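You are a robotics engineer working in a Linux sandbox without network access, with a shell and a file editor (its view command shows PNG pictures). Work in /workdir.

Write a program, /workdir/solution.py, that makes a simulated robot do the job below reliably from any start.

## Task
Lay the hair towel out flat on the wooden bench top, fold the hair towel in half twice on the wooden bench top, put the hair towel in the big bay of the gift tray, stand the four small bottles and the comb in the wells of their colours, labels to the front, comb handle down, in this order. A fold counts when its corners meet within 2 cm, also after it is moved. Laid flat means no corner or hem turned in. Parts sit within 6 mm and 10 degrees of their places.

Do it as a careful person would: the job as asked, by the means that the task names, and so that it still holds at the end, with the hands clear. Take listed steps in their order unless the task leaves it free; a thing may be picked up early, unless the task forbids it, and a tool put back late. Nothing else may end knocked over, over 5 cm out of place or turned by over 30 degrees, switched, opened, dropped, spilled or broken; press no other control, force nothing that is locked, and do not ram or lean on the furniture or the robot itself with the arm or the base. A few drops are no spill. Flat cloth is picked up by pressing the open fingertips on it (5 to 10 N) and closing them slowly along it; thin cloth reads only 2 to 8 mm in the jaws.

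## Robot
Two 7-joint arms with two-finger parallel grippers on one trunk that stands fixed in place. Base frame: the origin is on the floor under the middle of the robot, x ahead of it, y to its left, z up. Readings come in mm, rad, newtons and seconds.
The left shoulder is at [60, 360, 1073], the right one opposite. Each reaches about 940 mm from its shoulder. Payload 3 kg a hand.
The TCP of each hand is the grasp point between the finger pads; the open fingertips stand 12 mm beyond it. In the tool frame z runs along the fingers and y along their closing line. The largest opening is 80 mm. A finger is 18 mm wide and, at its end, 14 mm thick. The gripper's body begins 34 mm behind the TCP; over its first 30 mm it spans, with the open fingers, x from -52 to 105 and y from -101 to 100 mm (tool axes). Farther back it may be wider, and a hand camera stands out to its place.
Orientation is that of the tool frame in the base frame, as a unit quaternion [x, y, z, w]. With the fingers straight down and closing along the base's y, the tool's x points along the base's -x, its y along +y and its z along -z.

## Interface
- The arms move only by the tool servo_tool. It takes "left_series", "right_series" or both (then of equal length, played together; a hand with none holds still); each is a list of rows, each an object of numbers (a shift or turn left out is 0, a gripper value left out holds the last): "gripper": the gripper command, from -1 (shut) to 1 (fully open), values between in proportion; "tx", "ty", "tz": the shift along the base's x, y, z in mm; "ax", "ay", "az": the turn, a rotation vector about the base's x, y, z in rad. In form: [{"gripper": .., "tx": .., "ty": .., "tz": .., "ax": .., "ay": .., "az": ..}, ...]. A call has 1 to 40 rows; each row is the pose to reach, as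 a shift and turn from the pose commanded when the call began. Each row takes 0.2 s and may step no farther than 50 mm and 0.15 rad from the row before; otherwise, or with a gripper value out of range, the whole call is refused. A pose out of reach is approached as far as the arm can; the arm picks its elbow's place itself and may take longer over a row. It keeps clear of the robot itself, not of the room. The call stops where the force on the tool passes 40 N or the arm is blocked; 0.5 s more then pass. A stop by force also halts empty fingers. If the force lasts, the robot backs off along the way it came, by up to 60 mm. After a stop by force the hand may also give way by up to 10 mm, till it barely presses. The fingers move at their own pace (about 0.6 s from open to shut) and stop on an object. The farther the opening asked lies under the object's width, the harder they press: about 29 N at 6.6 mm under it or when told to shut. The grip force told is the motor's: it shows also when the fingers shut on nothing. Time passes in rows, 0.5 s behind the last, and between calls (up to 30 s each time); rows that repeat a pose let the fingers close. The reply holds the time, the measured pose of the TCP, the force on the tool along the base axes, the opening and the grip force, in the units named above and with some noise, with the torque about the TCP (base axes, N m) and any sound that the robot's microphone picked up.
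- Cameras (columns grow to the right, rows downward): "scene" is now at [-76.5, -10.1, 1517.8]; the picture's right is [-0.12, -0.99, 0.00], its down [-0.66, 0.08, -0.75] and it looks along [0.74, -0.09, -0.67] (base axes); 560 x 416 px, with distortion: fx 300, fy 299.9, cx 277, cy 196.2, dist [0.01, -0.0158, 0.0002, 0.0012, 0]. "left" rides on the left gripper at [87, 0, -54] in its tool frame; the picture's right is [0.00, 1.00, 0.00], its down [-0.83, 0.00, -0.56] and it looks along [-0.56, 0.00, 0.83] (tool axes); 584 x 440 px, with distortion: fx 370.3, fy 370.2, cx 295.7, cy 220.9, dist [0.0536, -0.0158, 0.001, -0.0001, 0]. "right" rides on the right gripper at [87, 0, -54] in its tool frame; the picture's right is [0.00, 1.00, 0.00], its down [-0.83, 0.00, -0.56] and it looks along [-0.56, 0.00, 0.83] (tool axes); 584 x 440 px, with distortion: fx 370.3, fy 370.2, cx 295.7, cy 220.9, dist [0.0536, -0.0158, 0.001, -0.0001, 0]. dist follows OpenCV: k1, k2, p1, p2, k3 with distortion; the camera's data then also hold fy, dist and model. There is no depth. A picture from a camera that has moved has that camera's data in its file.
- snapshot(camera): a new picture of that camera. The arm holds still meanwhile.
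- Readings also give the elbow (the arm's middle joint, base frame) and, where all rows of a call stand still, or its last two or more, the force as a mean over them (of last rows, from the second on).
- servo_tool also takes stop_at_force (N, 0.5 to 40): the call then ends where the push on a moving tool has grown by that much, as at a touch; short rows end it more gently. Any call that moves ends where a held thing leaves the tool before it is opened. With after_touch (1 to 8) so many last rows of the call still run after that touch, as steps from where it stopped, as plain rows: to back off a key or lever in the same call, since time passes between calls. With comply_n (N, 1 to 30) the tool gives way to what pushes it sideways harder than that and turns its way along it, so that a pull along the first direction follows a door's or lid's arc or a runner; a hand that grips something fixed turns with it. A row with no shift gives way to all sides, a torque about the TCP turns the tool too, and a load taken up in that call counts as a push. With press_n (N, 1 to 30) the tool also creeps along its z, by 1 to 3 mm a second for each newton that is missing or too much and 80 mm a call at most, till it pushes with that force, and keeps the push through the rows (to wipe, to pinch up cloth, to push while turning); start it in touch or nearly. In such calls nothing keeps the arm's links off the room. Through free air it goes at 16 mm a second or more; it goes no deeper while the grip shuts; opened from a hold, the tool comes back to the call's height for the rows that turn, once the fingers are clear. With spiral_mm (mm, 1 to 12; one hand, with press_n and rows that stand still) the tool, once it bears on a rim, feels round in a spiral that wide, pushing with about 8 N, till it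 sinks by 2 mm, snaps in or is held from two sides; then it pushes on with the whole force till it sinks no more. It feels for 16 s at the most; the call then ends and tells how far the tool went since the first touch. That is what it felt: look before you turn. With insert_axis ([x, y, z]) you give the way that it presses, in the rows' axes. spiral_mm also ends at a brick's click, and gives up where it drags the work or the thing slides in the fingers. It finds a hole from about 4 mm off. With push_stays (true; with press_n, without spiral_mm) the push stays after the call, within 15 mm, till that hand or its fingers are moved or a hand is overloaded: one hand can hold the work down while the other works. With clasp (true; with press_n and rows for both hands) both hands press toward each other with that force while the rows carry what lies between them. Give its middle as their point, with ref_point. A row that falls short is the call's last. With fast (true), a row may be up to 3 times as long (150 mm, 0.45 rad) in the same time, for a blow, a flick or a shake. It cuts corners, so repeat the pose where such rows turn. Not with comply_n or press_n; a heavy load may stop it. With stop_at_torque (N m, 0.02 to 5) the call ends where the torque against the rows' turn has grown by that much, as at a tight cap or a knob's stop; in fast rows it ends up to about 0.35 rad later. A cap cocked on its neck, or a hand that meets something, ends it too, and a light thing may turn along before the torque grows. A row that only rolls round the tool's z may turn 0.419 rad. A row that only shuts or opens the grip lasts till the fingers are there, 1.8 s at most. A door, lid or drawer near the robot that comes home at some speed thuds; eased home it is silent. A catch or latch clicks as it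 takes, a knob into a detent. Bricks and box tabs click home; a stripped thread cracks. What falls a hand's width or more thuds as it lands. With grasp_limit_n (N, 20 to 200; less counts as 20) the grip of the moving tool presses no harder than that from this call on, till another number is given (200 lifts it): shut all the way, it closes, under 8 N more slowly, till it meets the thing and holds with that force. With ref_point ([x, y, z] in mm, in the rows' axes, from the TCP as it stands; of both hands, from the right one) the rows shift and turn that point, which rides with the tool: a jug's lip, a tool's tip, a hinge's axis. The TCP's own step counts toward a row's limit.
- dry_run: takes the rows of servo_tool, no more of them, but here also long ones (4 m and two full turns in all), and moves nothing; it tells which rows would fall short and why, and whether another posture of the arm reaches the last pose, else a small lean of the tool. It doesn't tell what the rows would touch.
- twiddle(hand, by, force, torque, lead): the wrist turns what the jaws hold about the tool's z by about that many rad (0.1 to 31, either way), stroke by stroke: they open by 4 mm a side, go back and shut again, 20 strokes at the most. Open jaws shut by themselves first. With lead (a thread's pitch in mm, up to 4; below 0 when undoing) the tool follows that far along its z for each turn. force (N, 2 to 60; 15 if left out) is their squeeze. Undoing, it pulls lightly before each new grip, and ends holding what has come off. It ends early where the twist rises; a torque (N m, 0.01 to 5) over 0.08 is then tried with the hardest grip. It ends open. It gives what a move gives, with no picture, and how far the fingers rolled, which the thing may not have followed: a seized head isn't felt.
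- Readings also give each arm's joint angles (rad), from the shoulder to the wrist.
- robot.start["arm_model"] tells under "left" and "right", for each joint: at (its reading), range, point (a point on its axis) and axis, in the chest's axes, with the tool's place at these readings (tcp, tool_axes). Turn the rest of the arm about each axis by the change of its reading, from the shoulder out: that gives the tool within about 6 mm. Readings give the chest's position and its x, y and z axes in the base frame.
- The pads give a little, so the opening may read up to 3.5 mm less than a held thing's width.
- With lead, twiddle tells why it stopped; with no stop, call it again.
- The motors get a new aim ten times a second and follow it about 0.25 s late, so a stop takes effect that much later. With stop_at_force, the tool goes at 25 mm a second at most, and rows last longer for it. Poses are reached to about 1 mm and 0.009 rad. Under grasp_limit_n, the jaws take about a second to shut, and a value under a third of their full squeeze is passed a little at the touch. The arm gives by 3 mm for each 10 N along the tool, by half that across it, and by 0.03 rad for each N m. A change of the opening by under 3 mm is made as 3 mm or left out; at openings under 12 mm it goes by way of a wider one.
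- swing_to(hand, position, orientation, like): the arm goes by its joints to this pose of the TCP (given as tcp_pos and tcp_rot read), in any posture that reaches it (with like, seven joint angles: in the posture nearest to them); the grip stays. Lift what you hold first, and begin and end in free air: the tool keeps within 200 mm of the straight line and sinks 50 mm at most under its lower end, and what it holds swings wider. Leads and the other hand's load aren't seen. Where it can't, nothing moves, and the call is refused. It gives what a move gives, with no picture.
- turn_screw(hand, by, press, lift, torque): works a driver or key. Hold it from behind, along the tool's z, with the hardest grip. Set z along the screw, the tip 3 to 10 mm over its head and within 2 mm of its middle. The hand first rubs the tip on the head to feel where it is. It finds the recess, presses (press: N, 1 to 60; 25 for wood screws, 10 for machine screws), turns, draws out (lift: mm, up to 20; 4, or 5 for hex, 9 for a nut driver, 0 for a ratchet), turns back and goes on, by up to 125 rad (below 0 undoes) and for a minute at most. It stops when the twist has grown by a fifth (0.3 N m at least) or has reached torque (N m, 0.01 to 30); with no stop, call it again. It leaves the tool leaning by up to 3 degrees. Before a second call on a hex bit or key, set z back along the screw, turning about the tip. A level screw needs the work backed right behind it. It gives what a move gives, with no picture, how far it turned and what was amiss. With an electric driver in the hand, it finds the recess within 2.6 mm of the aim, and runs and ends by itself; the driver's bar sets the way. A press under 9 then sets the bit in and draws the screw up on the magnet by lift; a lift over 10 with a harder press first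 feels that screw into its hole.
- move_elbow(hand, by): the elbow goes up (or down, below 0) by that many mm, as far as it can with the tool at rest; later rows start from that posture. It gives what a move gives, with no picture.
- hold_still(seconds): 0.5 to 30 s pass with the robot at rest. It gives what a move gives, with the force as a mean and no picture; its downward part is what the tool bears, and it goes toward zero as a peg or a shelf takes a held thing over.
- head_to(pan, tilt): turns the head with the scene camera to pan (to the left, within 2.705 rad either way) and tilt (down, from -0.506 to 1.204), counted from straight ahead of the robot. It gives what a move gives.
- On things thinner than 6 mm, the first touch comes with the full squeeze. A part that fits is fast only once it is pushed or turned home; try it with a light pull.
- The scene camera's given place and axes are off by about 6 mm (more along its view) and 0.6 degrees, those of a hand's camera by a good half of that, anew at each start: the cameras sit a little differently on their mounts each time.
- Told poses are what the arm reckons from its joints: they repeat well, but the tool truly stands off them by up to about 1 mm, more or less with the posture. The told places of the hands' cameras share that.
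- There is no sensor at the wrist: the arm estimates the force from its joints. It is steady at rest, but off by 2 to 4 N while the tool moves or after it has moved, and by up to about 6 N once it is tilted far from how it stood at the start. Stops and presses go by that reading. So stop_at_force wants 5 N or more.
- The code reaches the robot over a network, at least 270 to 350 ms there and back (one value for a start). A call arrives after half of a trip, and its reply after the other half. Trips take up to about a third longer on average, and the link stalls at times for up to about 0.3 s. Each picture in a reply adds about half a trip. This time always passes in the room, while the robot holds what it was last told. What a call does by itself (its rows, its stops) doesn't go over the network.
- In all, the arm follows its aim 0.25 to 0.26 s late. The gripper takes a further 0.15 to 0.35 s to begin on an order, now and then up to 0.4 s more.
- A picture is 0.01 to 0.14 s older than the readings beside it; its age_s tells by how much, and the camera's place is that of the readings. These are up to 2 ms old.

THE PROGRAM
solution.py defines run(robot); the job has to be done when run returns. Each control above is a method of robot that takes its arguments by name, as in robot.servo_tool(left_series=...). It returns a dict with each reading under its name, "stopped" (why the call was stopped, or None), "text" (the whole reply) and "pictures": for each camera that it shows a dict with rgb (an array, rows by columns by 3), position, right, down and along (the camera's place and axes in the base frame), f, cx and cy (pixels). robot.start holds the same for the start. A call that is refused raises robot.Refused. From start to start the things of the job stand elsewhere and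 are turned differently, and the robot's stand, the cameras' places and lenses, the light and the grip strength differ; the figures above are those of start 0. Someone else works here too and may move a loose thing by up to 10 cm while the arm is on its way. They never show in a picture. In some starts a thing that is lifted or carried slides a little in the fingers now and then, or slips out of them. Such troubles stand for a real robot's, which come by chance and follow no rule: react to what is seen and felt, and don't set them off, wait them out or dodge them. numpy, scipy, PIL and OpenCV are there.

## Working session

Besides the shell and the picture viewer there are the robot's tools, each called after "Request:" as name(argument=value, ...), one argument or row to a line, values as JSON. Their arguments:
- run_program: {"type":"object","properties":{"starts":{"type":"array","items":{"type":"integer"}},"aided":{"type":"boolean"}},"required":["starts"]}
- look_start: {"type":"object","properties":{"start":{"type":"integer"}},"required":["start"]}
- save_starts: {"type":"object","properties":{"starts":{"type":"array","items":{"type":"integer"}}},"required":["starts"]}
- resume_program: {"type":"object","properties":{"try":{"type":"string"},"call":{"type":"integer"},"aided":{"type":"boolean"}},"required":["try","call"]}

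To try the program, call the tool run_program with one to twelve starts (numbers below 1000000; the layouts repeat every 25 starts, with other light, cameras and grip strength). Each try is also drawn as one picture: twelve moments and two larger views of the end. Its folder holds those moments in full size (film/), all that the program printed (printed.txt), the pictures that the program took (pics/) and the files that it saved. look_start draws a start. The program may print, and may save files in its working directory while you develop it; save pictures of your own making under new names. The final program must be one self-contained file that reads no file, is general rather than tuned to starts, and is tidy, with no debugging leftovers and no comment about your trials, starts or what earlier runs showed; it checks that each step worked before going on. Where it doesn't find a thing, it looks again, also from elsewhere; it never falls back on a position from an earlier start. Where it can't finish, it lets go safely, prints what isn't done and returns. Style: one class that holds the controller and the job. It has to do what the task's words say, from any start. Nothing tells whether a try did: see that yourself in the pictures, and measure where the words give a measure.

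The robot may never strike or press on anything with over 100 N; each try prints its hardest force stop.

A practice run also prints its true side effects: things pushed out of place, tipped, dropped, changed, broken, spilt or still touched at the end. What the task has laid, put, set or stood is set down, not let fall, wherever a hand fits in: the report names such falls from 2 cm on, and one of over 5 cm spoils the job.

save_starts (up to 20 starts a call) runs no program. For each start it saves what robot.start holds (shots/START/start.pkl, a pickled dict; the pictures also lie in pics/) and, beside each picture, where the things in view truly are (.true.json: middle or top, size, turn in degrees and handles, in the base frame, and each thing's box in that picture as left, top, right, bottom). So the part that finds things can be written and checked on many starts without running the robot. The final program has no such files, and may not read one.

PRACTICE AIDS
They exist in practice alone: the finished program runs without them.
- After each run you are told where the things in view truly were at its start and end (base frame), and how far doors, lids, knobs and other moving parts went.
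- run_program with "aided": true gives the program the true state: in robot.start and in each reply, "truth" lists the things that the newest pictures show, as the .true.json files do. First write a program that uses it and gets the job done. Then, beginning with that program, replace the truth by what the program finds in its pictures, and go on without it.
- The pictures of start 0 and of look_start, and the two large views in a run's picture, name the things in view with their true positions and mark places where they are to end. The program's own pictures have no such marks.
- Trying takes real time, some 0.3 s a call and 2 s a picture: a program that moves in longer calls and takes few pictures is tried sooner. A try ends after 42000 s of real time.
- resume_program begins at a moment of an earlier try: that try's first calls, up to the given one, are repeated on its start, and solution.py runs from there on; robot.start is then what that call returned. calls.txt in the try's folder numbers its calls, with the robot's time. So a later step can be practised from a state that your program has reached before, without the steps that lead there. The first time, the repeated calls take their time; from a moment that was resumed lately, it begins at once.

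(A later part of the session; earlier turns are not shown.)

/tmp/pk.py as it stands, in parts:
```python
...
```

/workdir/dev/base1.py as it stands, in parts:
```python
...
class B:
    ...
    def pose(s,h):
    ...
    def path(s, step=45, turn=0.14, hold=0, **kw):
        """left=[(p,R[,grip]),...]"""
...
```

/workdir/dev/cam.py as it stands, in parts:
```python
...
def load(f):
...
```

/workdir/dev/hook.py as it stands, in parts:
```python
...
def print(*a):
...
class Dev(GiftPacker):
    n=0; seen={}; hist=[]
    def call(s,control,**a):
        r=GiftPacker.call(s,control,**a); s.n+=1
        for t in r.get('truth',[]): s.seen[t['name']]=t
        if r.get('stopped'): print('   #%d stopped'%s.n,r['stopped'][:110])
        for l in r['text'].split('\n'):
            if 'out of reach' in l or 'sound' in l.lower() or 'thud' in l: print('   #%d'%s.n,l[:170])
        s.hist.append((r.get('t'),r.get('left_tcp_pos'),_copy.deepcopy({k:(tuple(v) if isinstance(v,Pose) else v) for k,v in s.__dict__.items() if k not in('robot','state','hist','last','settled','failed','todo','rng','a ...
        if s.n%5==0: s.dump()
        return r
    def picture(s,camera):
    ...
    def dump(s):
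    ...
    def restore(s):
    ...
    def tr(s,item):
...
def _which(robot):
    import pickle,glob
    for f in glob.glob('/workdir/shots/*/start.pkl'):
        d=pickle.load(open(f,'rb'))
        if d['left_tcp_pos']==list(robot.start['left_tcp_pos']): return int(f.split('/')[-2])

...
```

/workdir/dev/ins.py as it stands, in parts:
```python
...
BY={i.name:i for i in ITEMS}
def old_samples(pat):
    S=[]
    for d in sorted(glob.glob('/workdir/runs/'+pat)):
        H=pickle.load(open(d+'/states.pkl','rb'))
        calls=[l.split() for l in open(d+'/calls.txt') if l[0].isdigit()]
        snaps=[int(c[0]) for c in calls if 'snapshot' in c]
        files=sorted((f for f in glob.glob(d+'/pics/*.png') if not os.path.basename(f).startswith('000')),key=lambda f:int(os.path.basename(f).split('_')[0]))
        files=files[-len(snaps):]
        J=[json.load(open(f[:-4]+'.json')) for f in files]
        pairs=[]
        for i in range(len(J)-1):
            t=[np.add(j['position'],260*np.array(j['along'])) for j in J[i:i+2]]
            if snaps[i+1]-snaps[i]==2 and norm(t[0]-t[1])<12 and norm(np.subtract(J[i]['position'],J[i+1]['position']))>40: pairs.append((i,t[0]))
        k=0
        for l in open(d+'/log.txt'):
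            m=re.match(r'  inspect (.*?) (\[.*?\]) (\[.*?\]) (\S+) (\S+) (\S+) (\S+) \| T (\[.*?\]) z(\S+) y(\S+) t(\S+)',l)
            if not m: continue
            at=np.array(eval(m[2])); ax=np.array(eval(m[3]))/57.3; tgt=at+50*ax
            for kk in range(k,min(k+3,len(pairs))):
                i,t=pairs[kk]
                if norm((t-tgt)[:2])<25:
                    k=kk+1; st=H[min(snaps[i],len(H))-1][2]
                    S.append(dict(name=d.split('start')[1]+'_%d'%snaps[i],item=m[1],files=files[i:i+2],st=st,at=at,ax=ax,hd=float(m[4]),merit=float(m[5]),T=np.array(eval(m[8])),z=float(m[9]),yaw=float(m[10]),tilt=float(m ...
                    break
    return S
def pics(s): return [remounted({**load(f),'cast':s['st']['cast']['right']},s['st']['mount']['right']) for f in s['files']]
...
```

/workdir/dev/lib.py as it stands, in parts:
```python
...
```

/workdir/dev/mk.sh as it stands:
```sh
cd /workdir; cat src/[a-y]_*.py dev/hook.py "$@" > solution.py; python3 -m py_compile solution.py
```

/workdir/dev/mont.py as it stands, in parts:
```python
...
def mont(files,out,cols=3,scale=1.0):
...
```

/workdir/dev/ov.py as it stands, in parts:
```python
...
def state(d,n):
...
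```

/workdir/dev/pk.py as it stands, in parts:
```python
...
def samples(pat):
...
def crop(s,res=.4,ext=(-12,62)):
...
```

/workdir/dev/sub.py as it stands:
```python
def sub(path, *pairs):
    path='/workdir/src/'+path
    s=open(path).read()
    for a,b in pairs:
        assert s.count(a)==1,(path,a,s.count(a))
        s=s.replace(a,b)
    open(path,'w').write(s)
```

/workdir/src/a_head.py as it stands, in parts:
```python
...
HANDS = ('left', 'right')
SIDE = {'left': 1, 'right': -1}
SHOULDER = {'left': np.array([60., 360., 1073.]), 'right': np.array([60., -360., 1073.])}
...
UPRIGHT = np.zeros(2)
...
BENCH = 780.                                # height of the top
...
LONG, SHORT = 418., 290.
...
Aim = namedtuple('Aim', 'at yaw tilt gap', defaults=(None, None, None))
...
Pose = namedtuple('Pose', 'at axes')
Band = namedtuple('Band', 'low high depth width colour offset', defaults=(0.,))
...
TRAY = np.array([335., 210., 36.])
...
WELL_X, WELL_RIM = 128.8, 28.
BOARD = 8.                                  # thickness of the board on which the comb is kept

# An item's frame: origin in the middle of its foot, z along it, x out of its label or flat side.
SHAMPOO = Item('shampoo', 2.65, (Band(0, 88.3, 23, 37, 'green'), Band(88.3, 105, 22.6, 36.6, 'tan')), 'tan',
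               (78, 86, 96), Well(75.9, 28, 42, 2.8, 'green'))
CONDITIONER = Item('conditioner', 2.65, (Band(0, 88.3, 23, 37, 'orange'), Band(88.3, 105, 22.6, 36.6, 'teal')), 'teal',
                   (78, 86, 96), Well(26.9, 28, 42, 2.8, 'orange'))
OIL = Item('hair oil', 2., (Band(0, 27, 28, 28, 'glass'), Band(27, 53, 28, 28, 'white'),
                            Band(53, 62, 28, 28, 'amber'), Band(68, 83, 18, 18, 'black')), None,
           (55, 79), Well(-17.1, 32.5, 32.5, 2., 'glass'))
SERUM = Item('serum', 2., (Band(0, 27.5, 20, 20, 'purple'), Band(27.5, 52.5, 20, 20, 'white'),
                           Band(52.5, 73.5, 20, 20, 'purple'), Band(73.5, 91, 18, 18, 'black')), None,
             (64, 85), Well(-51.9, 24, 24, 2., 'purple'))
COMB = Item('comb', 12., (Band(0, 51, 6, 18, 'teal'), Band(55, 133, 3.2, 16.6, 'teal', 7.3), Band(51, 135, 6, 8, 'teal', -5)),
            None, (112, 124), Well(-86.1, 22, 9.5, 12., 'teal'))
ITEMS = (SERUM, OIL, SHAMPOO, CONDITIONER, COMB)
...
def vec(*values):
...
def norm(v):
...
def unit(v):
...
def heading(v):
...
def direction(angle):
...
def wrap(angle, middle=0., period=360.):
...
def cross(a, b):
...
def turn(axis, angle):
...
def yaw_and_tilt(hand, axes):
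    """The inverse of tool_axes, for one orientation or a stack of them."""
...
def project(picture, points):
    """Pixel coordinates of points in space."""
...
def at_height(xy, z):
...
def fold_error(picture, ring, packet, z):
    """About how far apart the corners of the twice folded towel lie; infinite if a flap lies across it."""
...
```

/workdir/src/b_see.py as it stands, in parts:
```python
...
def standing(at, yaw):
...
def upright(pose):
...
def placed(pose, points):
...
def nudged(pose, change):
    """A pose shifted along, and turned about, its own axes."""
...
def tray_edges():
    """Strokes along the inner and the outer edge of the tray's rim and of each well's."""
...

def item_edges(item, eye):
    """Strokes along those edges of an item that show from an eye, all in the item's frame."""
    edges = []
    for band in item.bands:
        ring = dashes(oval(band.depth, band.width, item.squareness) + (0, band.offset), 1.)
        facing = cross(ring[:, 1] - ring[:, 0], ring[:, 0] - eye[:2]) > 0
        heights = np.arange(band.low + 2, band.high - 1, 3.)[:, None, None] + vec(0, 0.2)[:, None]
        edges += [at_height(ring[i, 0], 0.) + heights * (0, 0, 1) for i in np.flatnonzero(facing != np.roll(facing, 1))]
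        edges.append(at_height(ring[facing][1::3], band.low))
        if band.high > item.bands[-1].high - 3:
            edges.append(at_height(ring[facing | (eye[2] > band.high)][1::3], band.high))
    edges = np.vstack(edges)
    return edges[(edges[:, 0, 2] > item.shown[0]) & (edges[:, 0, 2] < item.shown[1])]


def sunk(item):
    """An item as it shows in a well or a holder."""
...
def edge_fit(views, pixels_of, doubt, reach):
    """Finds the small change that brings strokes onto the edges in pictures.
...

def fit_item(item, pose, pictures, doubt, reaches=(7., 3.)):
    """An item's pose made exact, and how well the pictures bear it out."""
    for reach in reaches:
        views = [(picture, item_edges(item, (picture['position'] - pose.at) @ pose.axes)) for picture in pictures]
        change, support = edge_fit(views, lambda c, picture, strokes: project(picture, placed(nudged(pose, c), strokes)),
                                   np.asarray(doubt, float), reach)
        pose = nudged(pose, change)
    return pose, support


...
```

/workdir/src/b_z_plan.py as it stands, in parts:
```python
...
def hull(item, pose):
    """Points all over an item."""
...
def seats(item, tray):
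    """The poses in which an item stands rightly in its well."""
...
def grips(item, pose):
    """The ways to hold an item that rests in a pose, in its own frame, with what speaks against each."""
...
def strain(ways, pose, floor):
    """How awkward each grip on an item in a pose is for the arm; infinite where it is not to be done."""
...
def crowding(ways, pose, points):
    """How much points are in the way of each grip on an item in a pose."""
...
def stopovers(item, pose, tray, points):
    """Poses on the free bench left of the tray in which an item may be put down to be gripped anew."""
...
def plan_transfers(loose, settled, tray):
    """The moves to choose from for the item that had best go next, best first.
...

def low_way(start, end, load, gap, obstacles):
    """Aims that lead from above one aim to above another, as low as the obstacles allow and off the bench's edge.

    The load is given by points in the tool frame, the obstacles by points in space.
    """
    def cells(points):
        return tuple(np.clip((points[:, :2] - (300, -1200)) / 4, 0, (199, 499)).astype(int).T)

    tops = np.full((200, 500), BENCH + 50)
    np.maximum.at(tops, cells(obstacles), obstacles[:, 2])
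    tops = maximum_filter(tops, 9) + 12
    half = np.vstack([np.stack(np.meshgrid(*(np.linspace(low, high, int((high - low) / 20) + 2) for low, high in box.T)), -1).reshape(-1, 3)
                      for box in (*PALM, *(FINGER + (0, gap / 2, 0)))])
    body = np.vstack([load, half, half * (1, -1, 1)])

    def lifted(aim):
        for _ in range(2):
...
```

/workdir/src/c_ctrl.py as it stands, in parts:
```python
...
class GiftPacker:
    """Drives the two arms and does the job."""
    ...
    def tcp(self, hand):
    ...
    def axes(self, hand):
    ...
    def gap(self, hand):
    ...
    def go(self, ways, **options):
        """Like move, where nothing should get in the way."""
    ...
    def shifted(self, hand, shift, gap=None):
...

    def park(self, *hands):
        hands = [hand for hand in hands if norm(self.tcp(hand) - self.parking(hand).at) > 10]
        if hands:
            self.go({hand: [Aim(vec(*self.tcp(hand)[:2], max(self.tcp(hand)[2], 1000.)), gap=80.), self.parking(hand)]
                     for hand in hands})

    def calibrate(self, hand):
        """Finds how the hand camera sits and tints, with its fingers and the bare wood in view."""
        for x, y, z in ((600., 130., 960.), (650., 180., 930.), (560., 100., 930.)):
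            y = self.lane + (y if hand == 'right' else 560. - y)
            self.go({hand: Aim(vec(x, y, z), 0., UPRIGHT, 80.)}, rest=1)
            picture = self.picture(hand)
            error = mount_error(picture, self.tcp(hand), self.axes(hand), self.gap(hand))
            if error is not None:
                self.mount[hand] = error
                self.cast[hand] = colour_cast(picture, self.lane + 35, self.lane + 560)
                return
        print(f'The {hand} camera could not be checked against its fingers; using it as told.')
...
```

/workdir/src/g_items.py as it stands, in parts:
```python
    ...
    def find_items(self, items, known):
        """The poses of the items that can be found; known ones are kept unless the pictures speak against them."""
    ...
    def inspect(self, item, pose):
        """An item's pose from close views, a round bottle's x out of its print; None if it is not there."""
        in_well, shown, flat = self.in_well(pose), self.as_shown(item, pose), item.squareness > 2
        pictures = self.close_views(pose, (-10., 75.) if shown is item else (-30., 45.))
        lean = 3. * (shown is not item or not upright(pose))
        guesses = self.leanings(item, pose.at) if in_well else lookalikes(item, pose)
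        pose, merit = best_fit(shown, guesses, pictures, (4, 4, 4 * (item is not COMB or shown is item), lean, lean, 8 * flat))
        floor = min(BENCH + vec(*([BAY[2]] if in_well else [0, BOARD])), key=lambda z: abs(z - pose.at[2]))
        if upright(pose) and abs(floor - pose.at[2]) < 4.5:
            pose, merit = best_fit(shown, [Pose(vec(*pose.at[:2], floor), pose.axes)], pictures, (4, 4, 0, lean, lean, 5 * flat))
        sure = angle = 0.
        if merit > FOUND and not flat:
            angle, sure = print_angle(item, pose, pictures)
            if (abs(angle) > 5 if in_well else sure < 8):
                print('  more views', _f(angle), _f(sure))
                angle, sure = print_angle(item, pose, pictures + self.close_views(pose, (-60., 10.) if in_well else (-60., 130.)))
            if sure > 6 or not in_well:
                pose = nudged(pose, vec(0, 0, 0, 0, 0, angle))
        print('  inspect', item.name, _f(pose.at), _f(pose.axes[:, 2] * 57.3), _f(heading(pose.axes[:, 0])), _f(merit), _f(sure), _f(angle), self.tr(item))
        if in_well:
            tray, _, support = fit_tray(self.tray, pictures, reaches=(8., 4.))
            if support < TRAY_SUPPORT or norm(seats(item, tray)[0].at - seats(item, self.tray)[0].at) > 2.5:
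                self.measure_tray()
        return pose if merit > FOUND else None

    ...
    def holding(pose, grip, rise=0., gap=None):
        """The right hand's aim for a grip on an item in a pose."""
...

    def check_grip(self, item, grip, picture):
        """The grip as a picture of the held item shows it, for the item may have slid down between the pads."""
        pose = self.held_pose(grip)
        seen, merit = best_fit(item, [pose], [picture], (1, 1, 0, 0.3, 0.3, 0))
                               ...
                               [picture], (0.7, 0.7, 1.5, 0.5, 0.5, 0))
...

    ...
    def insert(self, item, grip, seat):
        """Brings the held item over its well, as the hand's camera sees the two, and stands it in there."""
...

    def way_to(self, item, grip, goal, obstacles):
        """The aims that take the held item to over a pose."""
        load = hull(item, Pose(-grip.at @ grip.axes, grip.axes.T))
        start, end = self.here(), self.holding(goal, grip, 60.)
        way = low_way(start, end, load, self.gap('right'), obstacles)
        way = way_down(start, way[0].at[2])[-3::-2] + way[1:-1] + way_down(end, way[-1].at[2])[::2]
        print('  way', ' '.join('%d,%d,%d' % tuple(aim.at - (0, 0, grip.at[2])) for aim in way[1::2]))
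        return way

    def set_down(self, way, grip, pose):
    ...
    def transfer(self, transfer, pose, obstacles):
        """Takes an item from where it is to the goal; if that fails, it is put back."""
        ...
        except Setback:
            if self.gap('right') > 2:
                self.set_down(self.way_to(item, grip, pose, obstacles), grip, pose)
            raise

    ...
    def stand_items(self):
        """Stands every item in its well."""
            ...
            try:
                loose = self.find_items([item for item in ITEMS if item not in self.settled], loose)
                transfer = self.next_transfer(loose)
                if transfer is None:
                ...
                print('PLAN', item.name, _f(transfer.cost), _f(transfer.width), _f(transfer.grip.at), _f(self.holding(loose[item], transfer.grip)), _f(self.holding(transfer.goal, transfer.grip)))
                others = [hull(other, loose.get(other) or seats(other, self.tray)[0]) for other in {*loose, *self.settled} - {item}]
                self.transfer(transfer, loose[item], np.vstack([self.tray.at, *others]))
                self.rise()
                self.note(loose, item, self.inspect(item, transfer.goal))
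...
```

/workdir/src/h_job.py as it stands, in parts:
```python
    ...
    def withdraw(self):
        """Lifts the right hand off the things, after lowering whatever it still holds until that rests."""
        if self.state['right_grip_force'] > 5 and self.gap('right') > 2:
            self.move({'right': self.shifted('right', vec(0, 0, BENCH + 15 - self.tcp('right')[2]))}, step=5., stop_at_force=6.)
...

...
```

View /tmp/o.png

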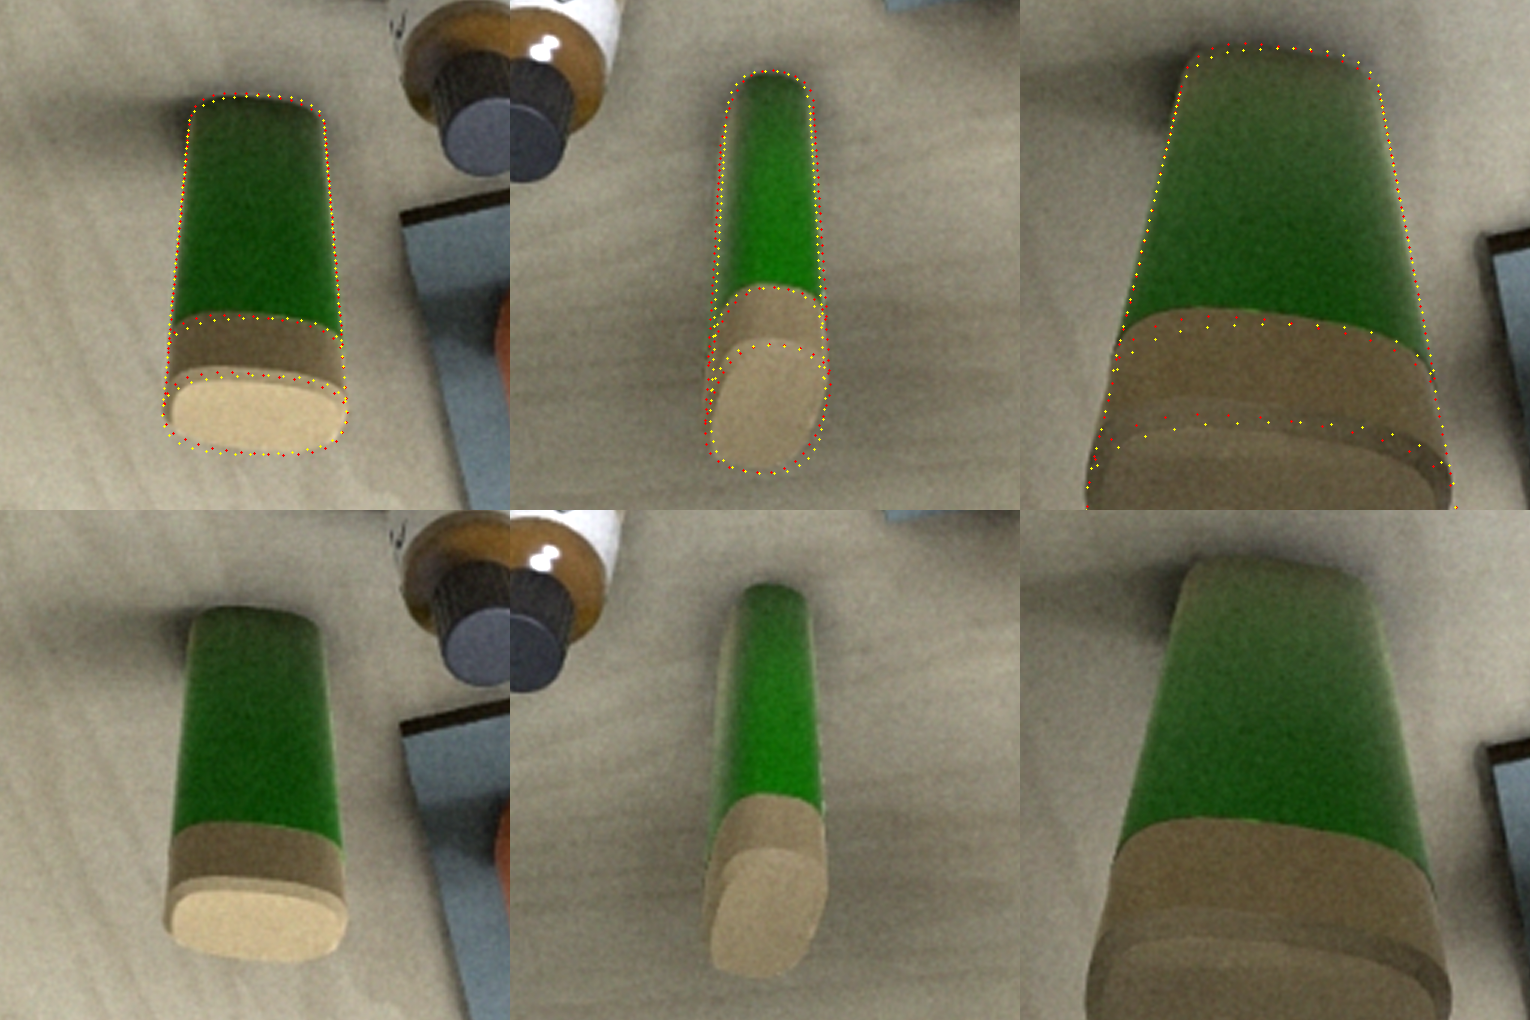

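```bash
cd /workdir && cat > /tmp/a.py <<'E'
import sys; sys.path.insert(0,'/workdir/dev')
from ins import *
S=[s for p in ('043*','045*','047*','048*') for s in old_samples(p) if s['item'] in('shampoo','conditioner') and s['tilt']<3]
pickle.dump(S,open('/tmp/ov.pk','wb'))
for well in (0,1):
    E=np.array([wrap(s['hd']-(s['yaw']-90)) for s in S if (s['at'][0]>820)==well])
    print(well,len(E),np.sort(E))
E
python3 /tmp/a.py
```

```text
0 93 [-3.4 -2.2 -1.9 -1.8 -1.8 -1.7 -1.7 -1.6 -1.4 -1.4 -1.4 -1.3 -1.2 -1.2 -1.2 -1.2 -1.2 -1.1 -1.1 -1.1 -1.  -1.  -1.  -0.9 -0.8 -0.8 -0.8 -0.5 -0.4 -0.2  0.   0.1  0.3  0.3  0.3  0.3  0.4  0.4  0.4
  0.5  0.5  0.6  0.6  0.7  0.7  0.7  0.8  0.8  0.9  0.9  0.9  1.   1.   1.   1.   1.   1.   1.1  1.1  1.1  1.1  1.2  1.2  1.2  1.2  1.3  1.3  1.3  1.3  1.3  1.4  1.5  1.5  1.5  1.5  1.5  1.6  1.6
  1.7  1.8  1.8  1.8  1.9  1.9  1.9  2.6  3.1  4.8  7.8  8.9  9.2  9.7 10.3]
1 65 [-0.2 -0.   0.2  0.7  0.9  0.9  1.1  1.1  1.1  1.1  1.1  1.2  1.2  1.3  1.3  1.4  1.4  1.4  1.4  1.5  1.6  1.6  1.6  1.6  1.7  1.7  1.8  1.8  1.8  1.8  1.9  1.9  1.9  2.   2.   2.   2.   2.   2.1
  2.1  2.1  2.1  2.2  2.2  2.2  2.2  2.2  2.3  2.3  2.3  2.4  2.4  2.6  2.6  2.7  2.7  2.8  2.8  2.8  2.9  3.   3.   3.3  3.9  4.3]
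```

```bash
cd /workdir && cat > /tmp/a.py <<'E'
import sys; sys.path.insert(0,'/workdir/dev')
from ins import *
S=[s for s in pickle.load(open('/tmp/ov.pk','rb')) if s['at'][0]<820]
def lid(item,z,d,w):
    b=item.bands; return item._replace(bands=(b[0],b[1]._replace(high=z),Band(z,105,d,w,b[1].colour)))
def edges(item,eye,sides,foot=True):
    e=item_edges(item,eye)
    v=np.abs(e[:,1,2]-e[:,0,2])>0.1
    if not foot: e,v=e[e[:,0,2]>1],v[e[:,0,2]>1]
    return e if sides else e[~v]
def fit(item,pose,P,doubt,sides,thin=0,reaches=(5.,3.),foot=True):
    th=np.zeros(2)
    for reach in reaches:
        views=[({**p,'k':k},edges(item,(p['position']-pose.at)@pose.axes,sides,foot)) for k,p in enumerate(P)]
        def px(c,p,st):
            v=(np.abs(st[:,1,2]-st[:,0,2])>0.1)[:,None,None]
            r=st*(1,1,0); r=r/np.linalg.norm(r,axis=-1,keepdims=True)
            return project(p,placed(nudged(pose,c),st-v*r*(th[p['k']]+c[6+p['k']])))
        c,s=edge_fit(views,px,np.r_[doubt,thin,thin].astype(float),reach); pose=nudged(pose,c); th+=c[6:]
    return pose
V={'ring':lambda it,p,P:fit(it,p,P,(1,1,1,0,0,6),False),
 'ringnf':lambda it,p,P:fit(it,p,P,(1,1,1,0,0,6),False,foot=False),
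 'ringlid':lambda it,p,P:fit(lid(it,103,19,33),p,P,(1,1,1,0,0,6),False),
 'ringlidnf':lambda it,p,P:fit(lid(it,103,19,33),p,P,(1,1,1,0,0,6),False,foot=False),
 'thin':lambda it,p,P:fit(it,p,P,(2,2,1,0,0,6),True,1.5),
 'thinlid':lambda it,p,P:fit(lid(it,103,19,33),p,P,(2,2,1,0,0,6),True,1.5),
 'lid':lambda it,p,P:fit(lid(it,103,19,33),p,P,(2,2,1,0,0,6),True,0)}
R={k:[] for k in V}
for s in S:
    P=pics(s); pose=standing(s['at'],s['hd'])
    for k,f in V.items():
        q=f(BY[s['item']],pose,P); R[k].append((wrap(heading(q.axes[:,0])-s['yaw']+90),norm(q.at[:2]-s['T'])))
for k,e in R.items():
    e=np.array(e); a=np.sort(e[:,0]); print(k,'mean %.1f sd %.2f'%(a.mean(),a.std()),a[:4],a[-7:],'pos %.2f'%e[:,1].mean())
E
time python3 /tmp/a.py
```

```text
ring mean 0.2 sd 0.93 [-1.8 -1.6 -1.6 -1.5] [1.4 1.4 1.5 2.  2.2 2.2 2.6] pos 0.87
ringnf mean 0.2 sd 1.16 [-2.7 -2.5 -2.4 -2.2] [1.6 1.6 1.8 2.  2.  2.  2. ] pos 0.85
ringlid mean 0.0 sd 0.96 [-2.9 -2.3 -1.7 -1.5] [1.6 1.6 1.6 1.8 1.9 1.9 2. ] pos 0.90
ringlidnf mean -0.0 sd 1.21 [-3.9 -3.4 -2.  -1.9] [1.7 2.  2.1 2.3 2.5 2.6 3. ] pos 0.96
thin mean 0.1 sd 1.00 [-2.3 -2.1 -2.  -1.8] [1.5 1.8 1.9 2.  2.1 2.1 2.6] pos 0.88
thinlid mean 0.1 sd 1.09 [-2.9 -2.1 -1.8 -1.7] [1.8 1.9 1.9 1.9 2.1 2.2 2.7] pos 0.88
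lid mean 0.4 sd 1.62 [-1.7 -1.7 -1.6 -1.5] [1.9 1.9 4.7 5.  5.4 6.3 6.4] pos 0.87
real	0m12.841s
user	0m9.683s
sys	0m2.746s
```

```bash
cd /workdir && python3 - <<'E'
import sys; sys.path.insert(0,'dev')
from sub import sub
sub('b_see.py',
('''def item_edges(item, eye):
    """Strokes along those edges of an item that show from an eye, all in the item's frame."""''','''def item_edges(item, eye, flanks=True):
    """Strokes along those edges of an item that show from an eye, all in the item's frame."""'''),
('''        edges += [at_height(ring[i, 0], 0.) + heights * (0, 0, 1) for i in np.flatnonzero(facing != np.roll(facing, 1))]
''','''        if flanks:
            edges += [at_height(ring[i, 0], 0.) + heights * (0, 0, 1) for i in np.flatnonzero(facing != np.roll(facing, 1))]
'''),
('def fit_item(item, pose, pictures, doubt, reaches=(7., 3.)):','def fit_item(item, pose, pictures, doubt, flanks=True):'),
('''    for reach in reaches:
        views = [(picture, item_edges(item, (picture['position'] - pose.at) @ pose.axes)) for picture in pictures]''','''    for reach in (7. if flanks else 5., 3.):
        views = [(picture, item_edges(item, (picture['position'] - pose.at) @ pose.axes, flanks)) for picture in pictures]'''))
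E
cat > /tmp/a.py <<'E'
import sys; sys.path.insert(0,'/workdir/dev')
from ins import *
S=pickle.load(open('/tmp/ov.pk','rb'))
for well in (0,1):
  for doubt in ((1,1,0,0,0,6),(1,1,1,0,0,6)):
    e=[]
    for s in S:
        if (s['at'][0]>820)!=well: continue
        it=BY[s['item']]; z=unit(s['ax']); pose=Pose(s['at'],Rotation.from_rotvec(np.cross((0,0,1),z)).as_matrix()@turn((0,0,1),s['hd']))
        q=fit_item(sunk(it) if well else it,pose,pics(s),doubt,False)[0]
        e.append((wrap(heading(q.axes[:,0])-s['yaw']+90),norm(placed(q,vec(0,0,52))[:2]-s['T'])))
    e=np.array(e); a=np.sort(e[:,0]); print(well,doubt,'mean %.1f sd %.2f'%(a.mean(),a.std()),a[:4],a[-7:],'pos %.2f %.2f'%(e[:,1].mean(),e[:,1].max()))
tray=standing((704.3,-239.7,780),0)
for lab in (0,180):
  for x in (708.5,639,778):
    pose=Pose(vec(x,-25.8,797.8),turn((0,1,0),-90)@turn((0,0,1),90+lab))
    w=grips(SHAMPOO,pose); pts=hull(SHAMPOO,pose)
    st=strain(w,pose,pts[:,2].min()+8)+w.cost
    fixed=placed(tray,tray_edges()[::2,0])
    cr=crowding(w,pose,fixed)
    print(lab,x,pose.axes[:,0],'grips',len(st),'ok',np.isfinite(st).sum(),np.isfinite(st+cr).sum(),'seat',np.min(st+cr+strain(w,seats(SHAMPOO,tray)[0],BENCH+48)),
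       [np.round(np.min(st+cr+strain(w,q,BENCH+10))) for q in stopovers(SHAMPOO,pose,tray,pts)])
    for i in np.flatnonzero(np.isfinite(st)):
        y,t=yaw_and_tilt('right',pose.axes@w.axes[i])
        if norm(t)>25 and x==708.5 and t[0]>0: print('    ',w.at[i],w.width[i],round(float(y)),t,st[i],cr[i])
E
python3 /tmp/a.py
```

```text
0 (1, 1, 0, 0, 0, 6) mean 0.4 sd 1.33 [-4.  -2.9 -1.8 -1.7] [1.9 2.  2.3 2.7 2.8 3.1 3.9] pos 1.00 2.83
0 (1, 1, 1, 0, 0, 6) mean 0.2 sd 0.93 [-1.8 -1.6 -1.6 -1.5] [1.4 1.4 1.5 2.  2.2 2.2 2.6] pos 0.87 2.52
1 (1, 1, 0, 0, 0, 6) mean 1.4 sd 0.55 [-0.1  0.4  0.6  0.6] [2.1 2.2 2.4 2.4 2.5 2.5 2.7] pos 0.94 2.33
1 (1, 1, 1, 0, 0, 6) mean 1.1 sd 0.51 [-0.2  0.3  0.4  0.4] [1.8 1.8 1.8 1.9 2.2 2.5 2.7] pos 1.09 2.16
0 708.5 [0. 1. 0.] grips 76 ok 14 14 seat inf [np.float64(inf), np.float64(inf), np.float64(inf), np.float64(inf), np.float64(inf), np.float64(28.0), np.float64(21.0), np.float64(15.0), np.float64(15.0)]
     [ 0.  0. 78.] 23.0 180 [37.5  0. ] 11.933999366628841 4.202500000000076
     [ 0.  0. 78.] 23.0 180 [30.  0.] 12.500000000000018 4.202500000000047
     [ 0.  0. 86.] 23.0 180 [37.5  0. ] 14.933999366628841 4.202500000000076
     [ 0.  0. 86.] 23.0 180 [30.  0.] 15.500000000000018 3.70081914633691
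     [ 0.  0. 96.] 22.6 180 [37.5  0. ] 23.933999366628843 4.202500000000076
     [ 0.  0. 96.] 22.6 180 [30.  0.] 24.500000000000018 3.5097584791660412
0 639 [0. 1. 0.] grips 76 ok 14 14 seat inf [np.float64(inf), np.float64(inf), np.float64(inf), np.float64(inf), np.float64(inf), np.float64(23.0), np.float64(16.0), np.float64(15.0), np.float64(15.0)]
0 778 [0. 1. 0.] grips 76 ok 14 14 seat inf [np.float64(21.0), np.float64(inf), np.float64(inf), np.float64(inf), np.float64(inf), np.float64(inf), np.float64(22.0), np.float64(15.0), np.float64(15.0)]
180 708.5 [-0. -1. -0.] grips 76 ok 14 14 seat inf [np.float64(21.0), np.float64(21.0), np.float64(21.0), np.float64(21.0), np.float64(21.0), np.float64(25.0), np.float64(inf), np.float64(15.0), np.float64(15.0)]
     [ 0.  0. 78.] 23.0 180 [37.5  0. ] 11.933999366628823 4.202500000000047
     [ 0.  0. 78.] 23.0 180 [30.  0.] 12.5 4.202500000000017
     [ 0.  0. 86.] 23.0 180 [37.5  0. ] 14.933999366628823 4.202500000000047
     [ 0.  0. 86.] 23.0 180 [30.  0.] 15.5 3.7008191463368725
     [ 0.  0. 96.] 22.6 180 [37.5  0. ] 23.933999366628825 4.202500000000047
     [ 0.  0. 96.] 22.6 180 [30.  0.] 24.5 3.509758479165991
180 639 [-0. -1. -0.] grips 76 ok 14 14 seat inf [np.float64(16.0), np.float64(16.0), np.float64(16.0), np.float64(16.0), np.float64(16.0), np.float64(21.0), np.float64(inf), np.float64(15.0), np.float64(15.0)]
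180 778 [-0. -1. -0.] grips 76 ok 14 14 seat inf [np.float64(22.0), np.float64(21.0), np.float64(21.0), np.float64(21.0), np.float64(21.0), np.float64(21.0), np.float64(21.0), np.float64(15.0), np.float64(15.0)]
```

```bash
cd /workdir && cat > /tmp/a.py <<'E'
import sys; sys.path.insert(0,'/workdir/dev')
from ov import *
tray=Pose(*state('runs/048_start607',712)['tray']); print(tray.at,heading(tray.axes[:,0]))
z=unit((-57.3,-0.1,1.0)); x=vec(0,-1,0); x=unit(x-z*(x@z))
pose=Pose(vec(708.4,-25.8,797.9),np.stack([x,np.cross(z,x),z],1))
loose={SHAMPOO:pose,SERUM:standing((563.9,-511.8,788),0),CONDITIONER:standing((623.7,-492.6,788),166),COMB:standing((564,-451.5,788),179)}
T=plan_transfers(loose,{OIL},tray)
for t in T[:12]: print(t.item.name,round(t.cost),t.grip.at,GiftPacker.holding(loose[t.item],t.grip)[:3],GiftPacker.holding(t.goal,t.grip)[:3])
w=grips(SHAMPOO,pose); an=grips(SHAMPOO,seats(SHAMPOO,tray)[0])
now=np.vstack([hull(i,p) for i,p in loose.items()])
pk=strain(w,pose,hull(SHAMPOO,pose)[:,2].min()+8)+w.cost
for q in stopovers(SHAMPOO,pose,tray,now):
    print(q.at,round(heading(q.axes[:,0])),np.min(pk+strain(w,q,BENCH+10)),np.min(strain(an,q,BENCH+10)+an.cost+strain(an,seats(SHAMPOO,tray)[0],BENCH+48)))
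E
python3 /tmp/a.py
```

```text
[ 704.3 -239.8  780. ] 0.015172693555663457
shampoo 63 [ 0.  0. 78.] (array([630.4, -25.9, 799.3]), np.float64(180.0993868218464), array([36.5,  0.1])) (array([734.2, -24.7, 858. ]), np.float64(90.0), array([-0. , 52.5]))
shampoo 63 [ 0.  0. 78.] (array([630.4, -25.9, 799.3]), np.float64(180.0993868218464), array([36.5,  0.1])) (array([734.2, -24.7, 858. ]), np.float64(60.00000000000003), array([26.2, 45.5]))
shampoo 64 [ 0.  0. 78.] (array([630.4, -25.9, 799.3]), np.float64(180.0993868218464), array([36.5,  0.1])) (array([734.2, -24.7, 858. ]), np.float64(30.0), array([45.5, 26.2]))
shampoo 64 [ 0.  0. 78.] (array([630.4, -25.9, 799.3]), np.float64(180.0993868218464), array([36.5,  0.1])) (array([734.2, -24.7, 858. ]), np.float64(-30.0), array([ 45.5, -26.2]))
shampoo 64 [ 0.  0. 78.] (array([630.4, -25.9, 799.3]), np.float64(180.0993868218464), array([36.5,  0.1])) (array([734.2, -24.7, 858. ]), np.float64(0.0), array([52.5,  0. ]))
shampoo 66 [ 0.  0. 86.] (array([622.4, -26. , 799.4]), np.float64(180.09925724494406), array([44. ,  0.1])) (array([734.2, -24.7, 866. ]), np.float64(90.0), array([-0., 45.]))
shampoo 66 [ 0.  0. 86.] (array([622.4, -26. , 799.4]), np.float64(180.09925724494406), array([44. ,  0.1])) (array([734.2, -24.7, 866. ]), np.float64(60.00000000000003), array([22.5, 39. ]))
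shampoo 66 [ 0.  0. 86.] (array([622.4, -26. , 799.4]), np.float64(180.09925724494406), array([44. ,  0.1])) (array([734.2, -24.7, 866. ]), np.float64(120.0), array([-22.5,  39. ]))
shampoo 66 [ 0.  0. 86.] (array([622.4, -26. , 799.4]), np.float64(180.0993868218464), array([36.5,  0.1])) (array([734.2, -24.7, 866. ]), np.float64(60.00000000000003), array([26.2, 45.5]))
shampoo 66 [ 0.  0. 86.] (array([622.4, -26. , 799.4]), np.float64(180.0993868218464), array([36.5,  0.1])) (array([734.2, -24.7, 866. ]), np.float64(90.0), array([-0. , 52.5]))
shampoo 66 [ 0.  0. 86.] (array([622.4, -26. , 799.4]), np.float64(180.09925724494406), array([44. ,  0.1])) (array([734.2, -24.7, 866. ]), np.float64(0.0), array([45.,  0.]))
shampoo 66 [ 0.  0. 86.] (array([622.4, -26. , 799.4]), np.float64(180.09925724494406), array([44. ,  0.1])) (array([734.2, -24.7, 866. ]), np.float64(30.0), array([39. , 22.5]))
[734.2 -24.7 780. ] 60 16.167899310044717 8.319033732082808
[734.2 -24.7 780. ] 90 16.16789931004472 8.319033732082808
[734.2 -24.7 780. ] 120 16.167899310044717 8.319033732082808
[734.2 -24.7 780. ] 150 16.167899310044717 7.5
[734.2 -24.7 780. ] 180 16.16789931004472 7.5
[734.2 -24.7 780. ] -150 18.992007585293862 7.5
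[734.2 -24.7 780. ] -120 inf 7.5
[773.2 -47.2 798.5] -120 14.917899310044717 inf
[779.2 -24.7 798.5] -90 14.920101063307754 inf
```

```bash
cd /workdir && python3 - <<'E'
import sys,pickle,glob; sys.path.insert(0,'dev')
from sub import sub
d=pickle.load(open(sorted(glob.glob('shots/*/start.pkl'))[0],'rb')); print(list(d))
sub('c_ctrl.py',
('''                     for hand in hands})

    def calibrate''','''                     for hand in hands})

    def untwist(self, hand):
        """Undoes a twist of the upper arm, which would bring the shoulder's first joint to its end."""
        if abs(self.state[f'{hand}_joint angles'][2]) > 1.:
            # Here the upper arm stands upright, so it can be turned about itself while the hand stays still.
            outward = SIDE[hand] * 20.
            self.go({hand: [self.shifted(hand, vec(0, 0, max(0., 1000. - self.tcp(hand)[2]))),
                            Aim(vec(*(SHOULDER[hand][:2] + 558 * direction(outward)), 1120.), outward, UPRIGHT)]})
            self.call('swing_to', hand=hand, position=self.state[f'{hand}_tcp_pos'], orientation=self.state[f'{hand}_tcp_rot'],
                      like=[float(np.radians(outward)), 0., 0., 1.95, 0., 1.2, 0.])

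    def calibrate'''),
('''    def park(self, *hands):
''','''    def park(self, *hands):
        for hand in hands:
            self.untwist(hand)
'''))
sub('b_z_plan.py',
('def low_way(start, end, load, gap, obstacles):','def low_way(start, end, load, gap, obstacles, ground):'),
('''The load is given by points in the tool frame, the obstacles by points in space.''','''The load is given by points in the tool frame, the obstacles by points in space; elsewhere it clears the ground.'''),
('tops = np.full((200, 500), BENCH + 50)','tops = np.full((200, 500), ground)'))
sub('g_items.py',
('''        sure = angle = 0.
''','''        if upright(pose) and item.label:
            # Glossy flanks mirror the bench and look too thin, so the turn is taken from the rims alone.
            pose = fit_item(shown, pose, pictures, (1, 1, 1, 0, 0, 6), flanks=False)[0]
        sure = angle = 0.
'''),
('''self.holding(goal, grip, 60.)
        way = low_way(start, end, load, self.gap('right'), obstacles)
''','''self.holding(goal, grip, 48.)
        way = low_way(start, end, load, self.gap('right'), obstacles, BENCH + BOARD + HOLDER * (item is COMB))
'''),
('''            if self.gap('right') > 2:
                self.set_down(''','''            if self.still_holds():
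                self.set_down('''),
('''    def check_grip(''','''    def still_holds(self):
        """Whether the right hand grips something, once its fingers have come to rest."""
        self.call('hold_still', seconds=1.)
        return self.state['right_grip_force'] > 5 and self.gap('right') > 2

    def check_grip('''),
('''            try:
                loose = self.find_items(''','''            try:
                self.untwist('right')
                loose = self.find_items('''),
('''                others = [hull(other, loose.get(other) or seats(other, self.tray)[0]) for other in {*loose, *self.settled} - {item}]
                self.transfer(transfer, loose[item], np.vstack([self.tray.at, *others]))
''','''                self.transfer(transfer, loose[item], self.obstacles(item, loose))
                self.failed[item].clear()
'''),
('''    def way_to(''','''    def obstacles(self, item, loose):
        """Points on top of the tray and all over the other items."""
        lid = at_height(np.mgrid[-1:1:20j, -1:1:14j].reshape(2, -1).T * TRAY[:2] / 2, TRAY[2])
        return np.vstack([placed(self.tray, lid)] + [hull(other, loose.get(other) or seats(other, self.tray)[0])
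                                                     for other in {*loose, *self.settled} - {item}])

    def way_to('''))
sub('a_head.py',('''BOARD = 8.                                  # thickness of the board on which the comb is kept
''','''BOARD, HOLDER = 8., 26.                     # heights of the board and of the holder on it in which the comb is kept
'''))
sub('h_job.py',("if self.state['right_grip_force'] > 5 and self.gap('right') > 2:","if self.still_holds():"))
s=open('dev/hook.py').read()
s=s.replace("""        if s.n%5==0: s.dump()""","""        for h in HANDS:
            q=s.state[h+'_joint angles']; tw=abs(q[2])>1
            if tw!=s.twisted.get(h,False): s.twisted[h]=tw; print('   #%d twist'%s.n,h,control,q,s.state[h+'_tcp_pos'],s.state[h+'_elbow'])
        if control=='swing_to': print('   #%d swing'%s.n,r['text'][:200].replace('\\n',' '))
        if s.n%5==0: s.dump()""").replace("n=0; seen={}; hist=[]","n=0; seen={}; hist=[]; twisted={}")
open('dev/hook.py','w').write(s)
E
cat > dev/b7.py <<'E'
def run(robot):
    j=Dev(robot); j.restore()
    print([robot.start[h+'_joint angles'] for h in HANDS])
    try: j.stand_items()
    finally: j.dump()
    j.park('right'); print('END',[i.name for i in ITEMS if i not in j.settled],[j.tr(i) for i in ITEMS])
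E
sh dev/mk.sh dev/b7.py; sed -n 220,228p runs/048_start611/calls.txt; cat dev/pk.py; ls runs/*/packet*.pk | wc -l
```

```text
['stopped', 'text', 't', 'left_tcp_pos', 'left_tcp_rot', 'left_ft_force', 'left_torque', 'left_width', 'left_grip_force', 'left_joint angles', 'left_elbow', 'right_tcp_pos', 'right_tcp_rot', 'right_ft_force', 'right_torque', 'right_width', 'right_grip_force', 'right_joint angles', 'right_elbow', 'chest position', 'chest axes', 'head pan, tilt', 'pictures', 'arm_model']
220 614.1 s snapshot
221 616.5 s servo_tool
222 618.8 s servo_tool
223 620.3 s servo_tool
224 622.4 s servo_tool
225 622.8 s snapshot
226 625.7 s servo_tool
227 626.0 s snapshot
228 629.3 s servo_tool
import sys; sys.path.insert(0,'/workdir/dev')
from lib import *
def samples(pat):
    S=[]
    for f in sorted(glob.glob('/workdir/runs/%s/packet_*.pk'%pat)):
        d=pickle.load(open(f,'rb')); p=d['pic']; p['rgb']=cv2.imdecode(p['rgb'],1)
        g=Box(*d['guess']); c=np.array(d['truth']['hair towel']['own_corners']); c=c[np.argsort(c[:,2])]
        ring=towel_outline(p,g.middle-240,g.middle+240,d['floor']+14)
        b=box_round(ring,direction(wrap(cv2.minAreaRect(ring.astype(np.float32))[2],heading(g.along),90.)))
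        kind='bay' if d['floor']>781 else 'fold' if abs(g.along[1])>.5 else 'edge'
        S.append(dict(name=f.split('start')[1].replace('/packet','')[:-3],p=p,ring=ring,box=b,c=c,kind=kind,floor=d['floor'],m=max(norm(a[:2]-q[:2]) for a in c for q in c),ctr=np.array(d['truth']['hair towel']['centre'])))
    return S
def crop(s,res=.4,ext=(-12,62)):
    b=s['box']; side=right_of(b.along); o=b.middle-b.length/2*b.along+b.width/2*side
    u=np.arange(ext[0],ext[1],res); G=o+u[:,None,None]*b.along-u[None,:,None]*side
    uv=project(s['p'],at_height(G,s['floor']+20)).astype(np.float32)
    im=cv2.remap(s['p']['rgb'],uv,None,cv2.INTER_CUBIC)[:,:,::-1].astype(float)
    im=np.clip(im*190/np.percentile(im[...,2],80),0,255).astype(np.uint8).copy()
    for k,q in enumerate(s['c']):
        e=s['p']['position']; q=e+(q-e)*(s['floor']+20-e[2])/(q[2]-e[2])
        cv2.circle(im,(int((-(q[:2]-o)@side-ext[0])/res),int(((q[:2]-o)@b.along-ext[0])/res)),2,[(0,255,0),(0,255,255),(255,255,0),(255,0,0)][k],-1)
    cv2.putText(im,'%.0f %s'%(s['m'],s['name']),(3,im.shape[0]-5),0,.45,(0,255,255),1)
    return im
if __name__=='__main__':
    S=samples(sys.argv[1])
    for kind in ('fold','bay'):
        T=sorted([s for s in S if s['kind']==kind],key=lambda s:s['m'])
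        mont([crop(s) for s in T],'/tmp/%s.png'%kind,10)
        print(kind,[(int(s['m']),int(s['box'].length),int(s['box'].width)) for s in T])
        print(np.mean([(s['box'].middle-s['ctr'][:2])@np.array([s['box'].along,right_of(s['box'].along)]).T for s in T if s['m']<20],0))
174
```

```bash
cd /workdir && cat > /tmp/a.py <<'E'
import sys; sys.path.insert(0,'/workdir/dev')
from pk import *
S=samples('04[28]*')
for s in S: s['est']=max(fold_error(s['p'],s['ring'],s['box'],s['floor']+20),s['box'].length-LONG/2+2); s['fe']=fold_error(s['p'],s['ring'],s['box'],s['floor']+20)
pickle.dump(S,open('/tmp/pk.pk','wb'))
for kind in ('fold','edge','bay'):
    T=sorted([s for s in S if s['kind']==kind],key=lambda s:s['m'])
    print(kind,' '.join('%d/%.0f/%.0f'%(s['m'],s['fe'],s['box'].length-207) for s in T))
T=sorted([s for s in S if s['kind']=='fold' and (s['m']>15.5 or s['est']>14.5)],key=lambda s:s['m'])
ims=[]
for s in T:
    im=crop(s,.33,(-10,66)); cv2.putText(im,'fe %.0f L %.0f'%(s['fe'],s['box'].length-207),(3,14),0,.5,(255,255,255),1); ims.append(im)
mont(ims,'/tmp/o.png',7)
E
python3 /tmp/a.py
```

```text
fold 7/11/9 8/8/3 8/11/9 8/6/4 8/12/8 8/12/11 8/17/13 9/8/7 9/7/6 9/8/8 9/9/9 10/6/8 10/14/11 10/6/12 10/10/5 10/8/6 10/6/6 10/8/8 10/10/10 10/6/7 10/14/9 10/16/10 11/6/7 11/17/8 11/7/5 11/8/8 11/15/8 11/17/12 11/14/7 11/11/7 12/17/24 12/12/11 12/17/11 12/9/9 12/7/3 12/11/6 13/8/6 13/17/7 13/6/6 13/12/12 13/12/3 14/8/10 14/6/7 14/17/13 14/11/3 15/15/5 16/21/14 16/6/8 17/14/19 18/19/16 21/21/7 21/26/10 21/16/16 24/inf/14 26/30/16 26/inf/20 28/33/18 31/32/14 34/36/17 39/inf/24 40/inf/7 40/18/4 42/inf/29
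edge 8/11/9 8/11/9 8/4/7 9/7/7 9/9/6 9/10/9 9/3/8 9/10/7 9/6/8 10/8/8 10/16/11 11/5/8 11/5/10 11/8/7 11/6/8 11/12/10 11/6/7 11/6/8 11/6/7 11/4/9 12/5/8 12/6/6 12/6/8 12/6/8 12/8/10 12/5/7 12/6/8 12/5/6 12/11/7 12/7/8 12/9/9 13/11/10 13/2/7 13/7/8 14/4/9 14/10/9 14/13/7 14/11/11 15/7/12 16/17/14 17/5/8 19/18/8 23/inf/14 25/28/15 25/28/19 28/32/17 29/28/15 33/36/18
bay 9/8/13 10/11/12 10/12/14 10/13/14 11/13/13 11/13/12 11/13/13 11/15/15 12/15/16 12/14/15 12/10/18 12/9/12 12/14/15 12/13/14 12/9/14 12/12/12 12/12/11 12/15/13 12/12/13 12/11/12 13/10/13 13/17/16 13/14/14 13/13/14 13/15/16 13/11/14 13/9/15 13/15/14 13/17/16 14/17/14 14/13/11 14/15/13 14/15/13 14/16/15 14/15/17 14/10/12 14/18/16 15/13/12 15/13/13 15/9/12 15/16/14 15/14/14 16/19/13 16/19/14 16/15/12 16/17/14 18/16/15 23/23/23 23/inf/19 26/28/22 26/inf/20 29/inf/27 29/32/21 35/36/27
```

Request:
resume_program(
  try="048_start611",
  call=224,
  aided=true,
)

```text
start 611: the program ran to its end; ended at 884 s after 124 calls; force stops 0; side effects: none; picture: runs/049_start611/film.png
truly, at the start (base frame, mm): hair towel middle [707.0, 35.0, 810.0], its own corners [[792.0, 109.0, 783.0], [692.0, 6.0, 785.0], [581.0, 74.0, 783.0], [835.0, 66.0, 797.0]], 19% lying open; wooden bench top top [770.0, -250.0, 780.0], turned -90.0 degrees; big bay of the gift tray top [667.0, -340.0, 784.0], turned -90.0 degrees; mini shampoo middle [538.0, -685.0, 833.0], turned 69.0 degrees; mini conditioner middle [628.0, -595.0, 841.0], turned -105.0 degrees; hair oil middle [749.0, -615.0, 821.0], turned 132.0 degrees; hair serum middle [568.0, -615.0, 833.0], turned -90.0 degrees; comb middle [568.0, -559.0, 855.0], turned -90.0 degrees; kit board middle [600.0, -555.0, 795.0], turned -90.0 degrees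; gift tray middle [705.0, -340.0, 798.0], turned -90.0 degrees
truly, at the end (base frame, mm): hair towel middle [667.0, -342.0, 796.0], its own corners [[574.0, -408.0, 811.0], [572.0, -415.0, 788.0], [562.0, -409.0, 792.0], [562.0, -413.0, 803.0]], 26% lying open; wooden bench top top [770.0, -250.0, 780.0], turned -90.0 degrees; big bay of the gift tray top [669.0, -339.0, 784.0], turned -90.0 degrees; mini shampoo middle [835.0, -263.0, 837.0], turned -91.0 degrees; mini conditioner middle [835.0, -311.0, 837.0], turned -91.0 degrees; hair oil middle [835.0, -356.0, 825.0], turned -179.0 degrees; hair serum middle [835.0, -390.0, 829.0], turned 179.0 degrees; comb middle [838.0, -425.0, 852.0], turned 0.0 degrees; kit board middle [601.0, -555.0, 795.0], turned -90.0 degrees
truly, parts that move: flip lid turns from 0 (shut) to 165 (open) degrees: 0 at the start, 0 to 0 on the way, 0 at the end; flip lid turns from 0 (shut) to 165 (open) degrees: 0 at the start, 0 to 0 on the way, 0 at the end; flip lid turns from 0 (shut) to 165 (open) degrees: 0 at the start, 0 to 0 on the way, 0 at the end; flip lid turns from 0 (shut) to 165 (open) degrees: 0 at the start, 0 to 0 on the way, 0 at the end
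```

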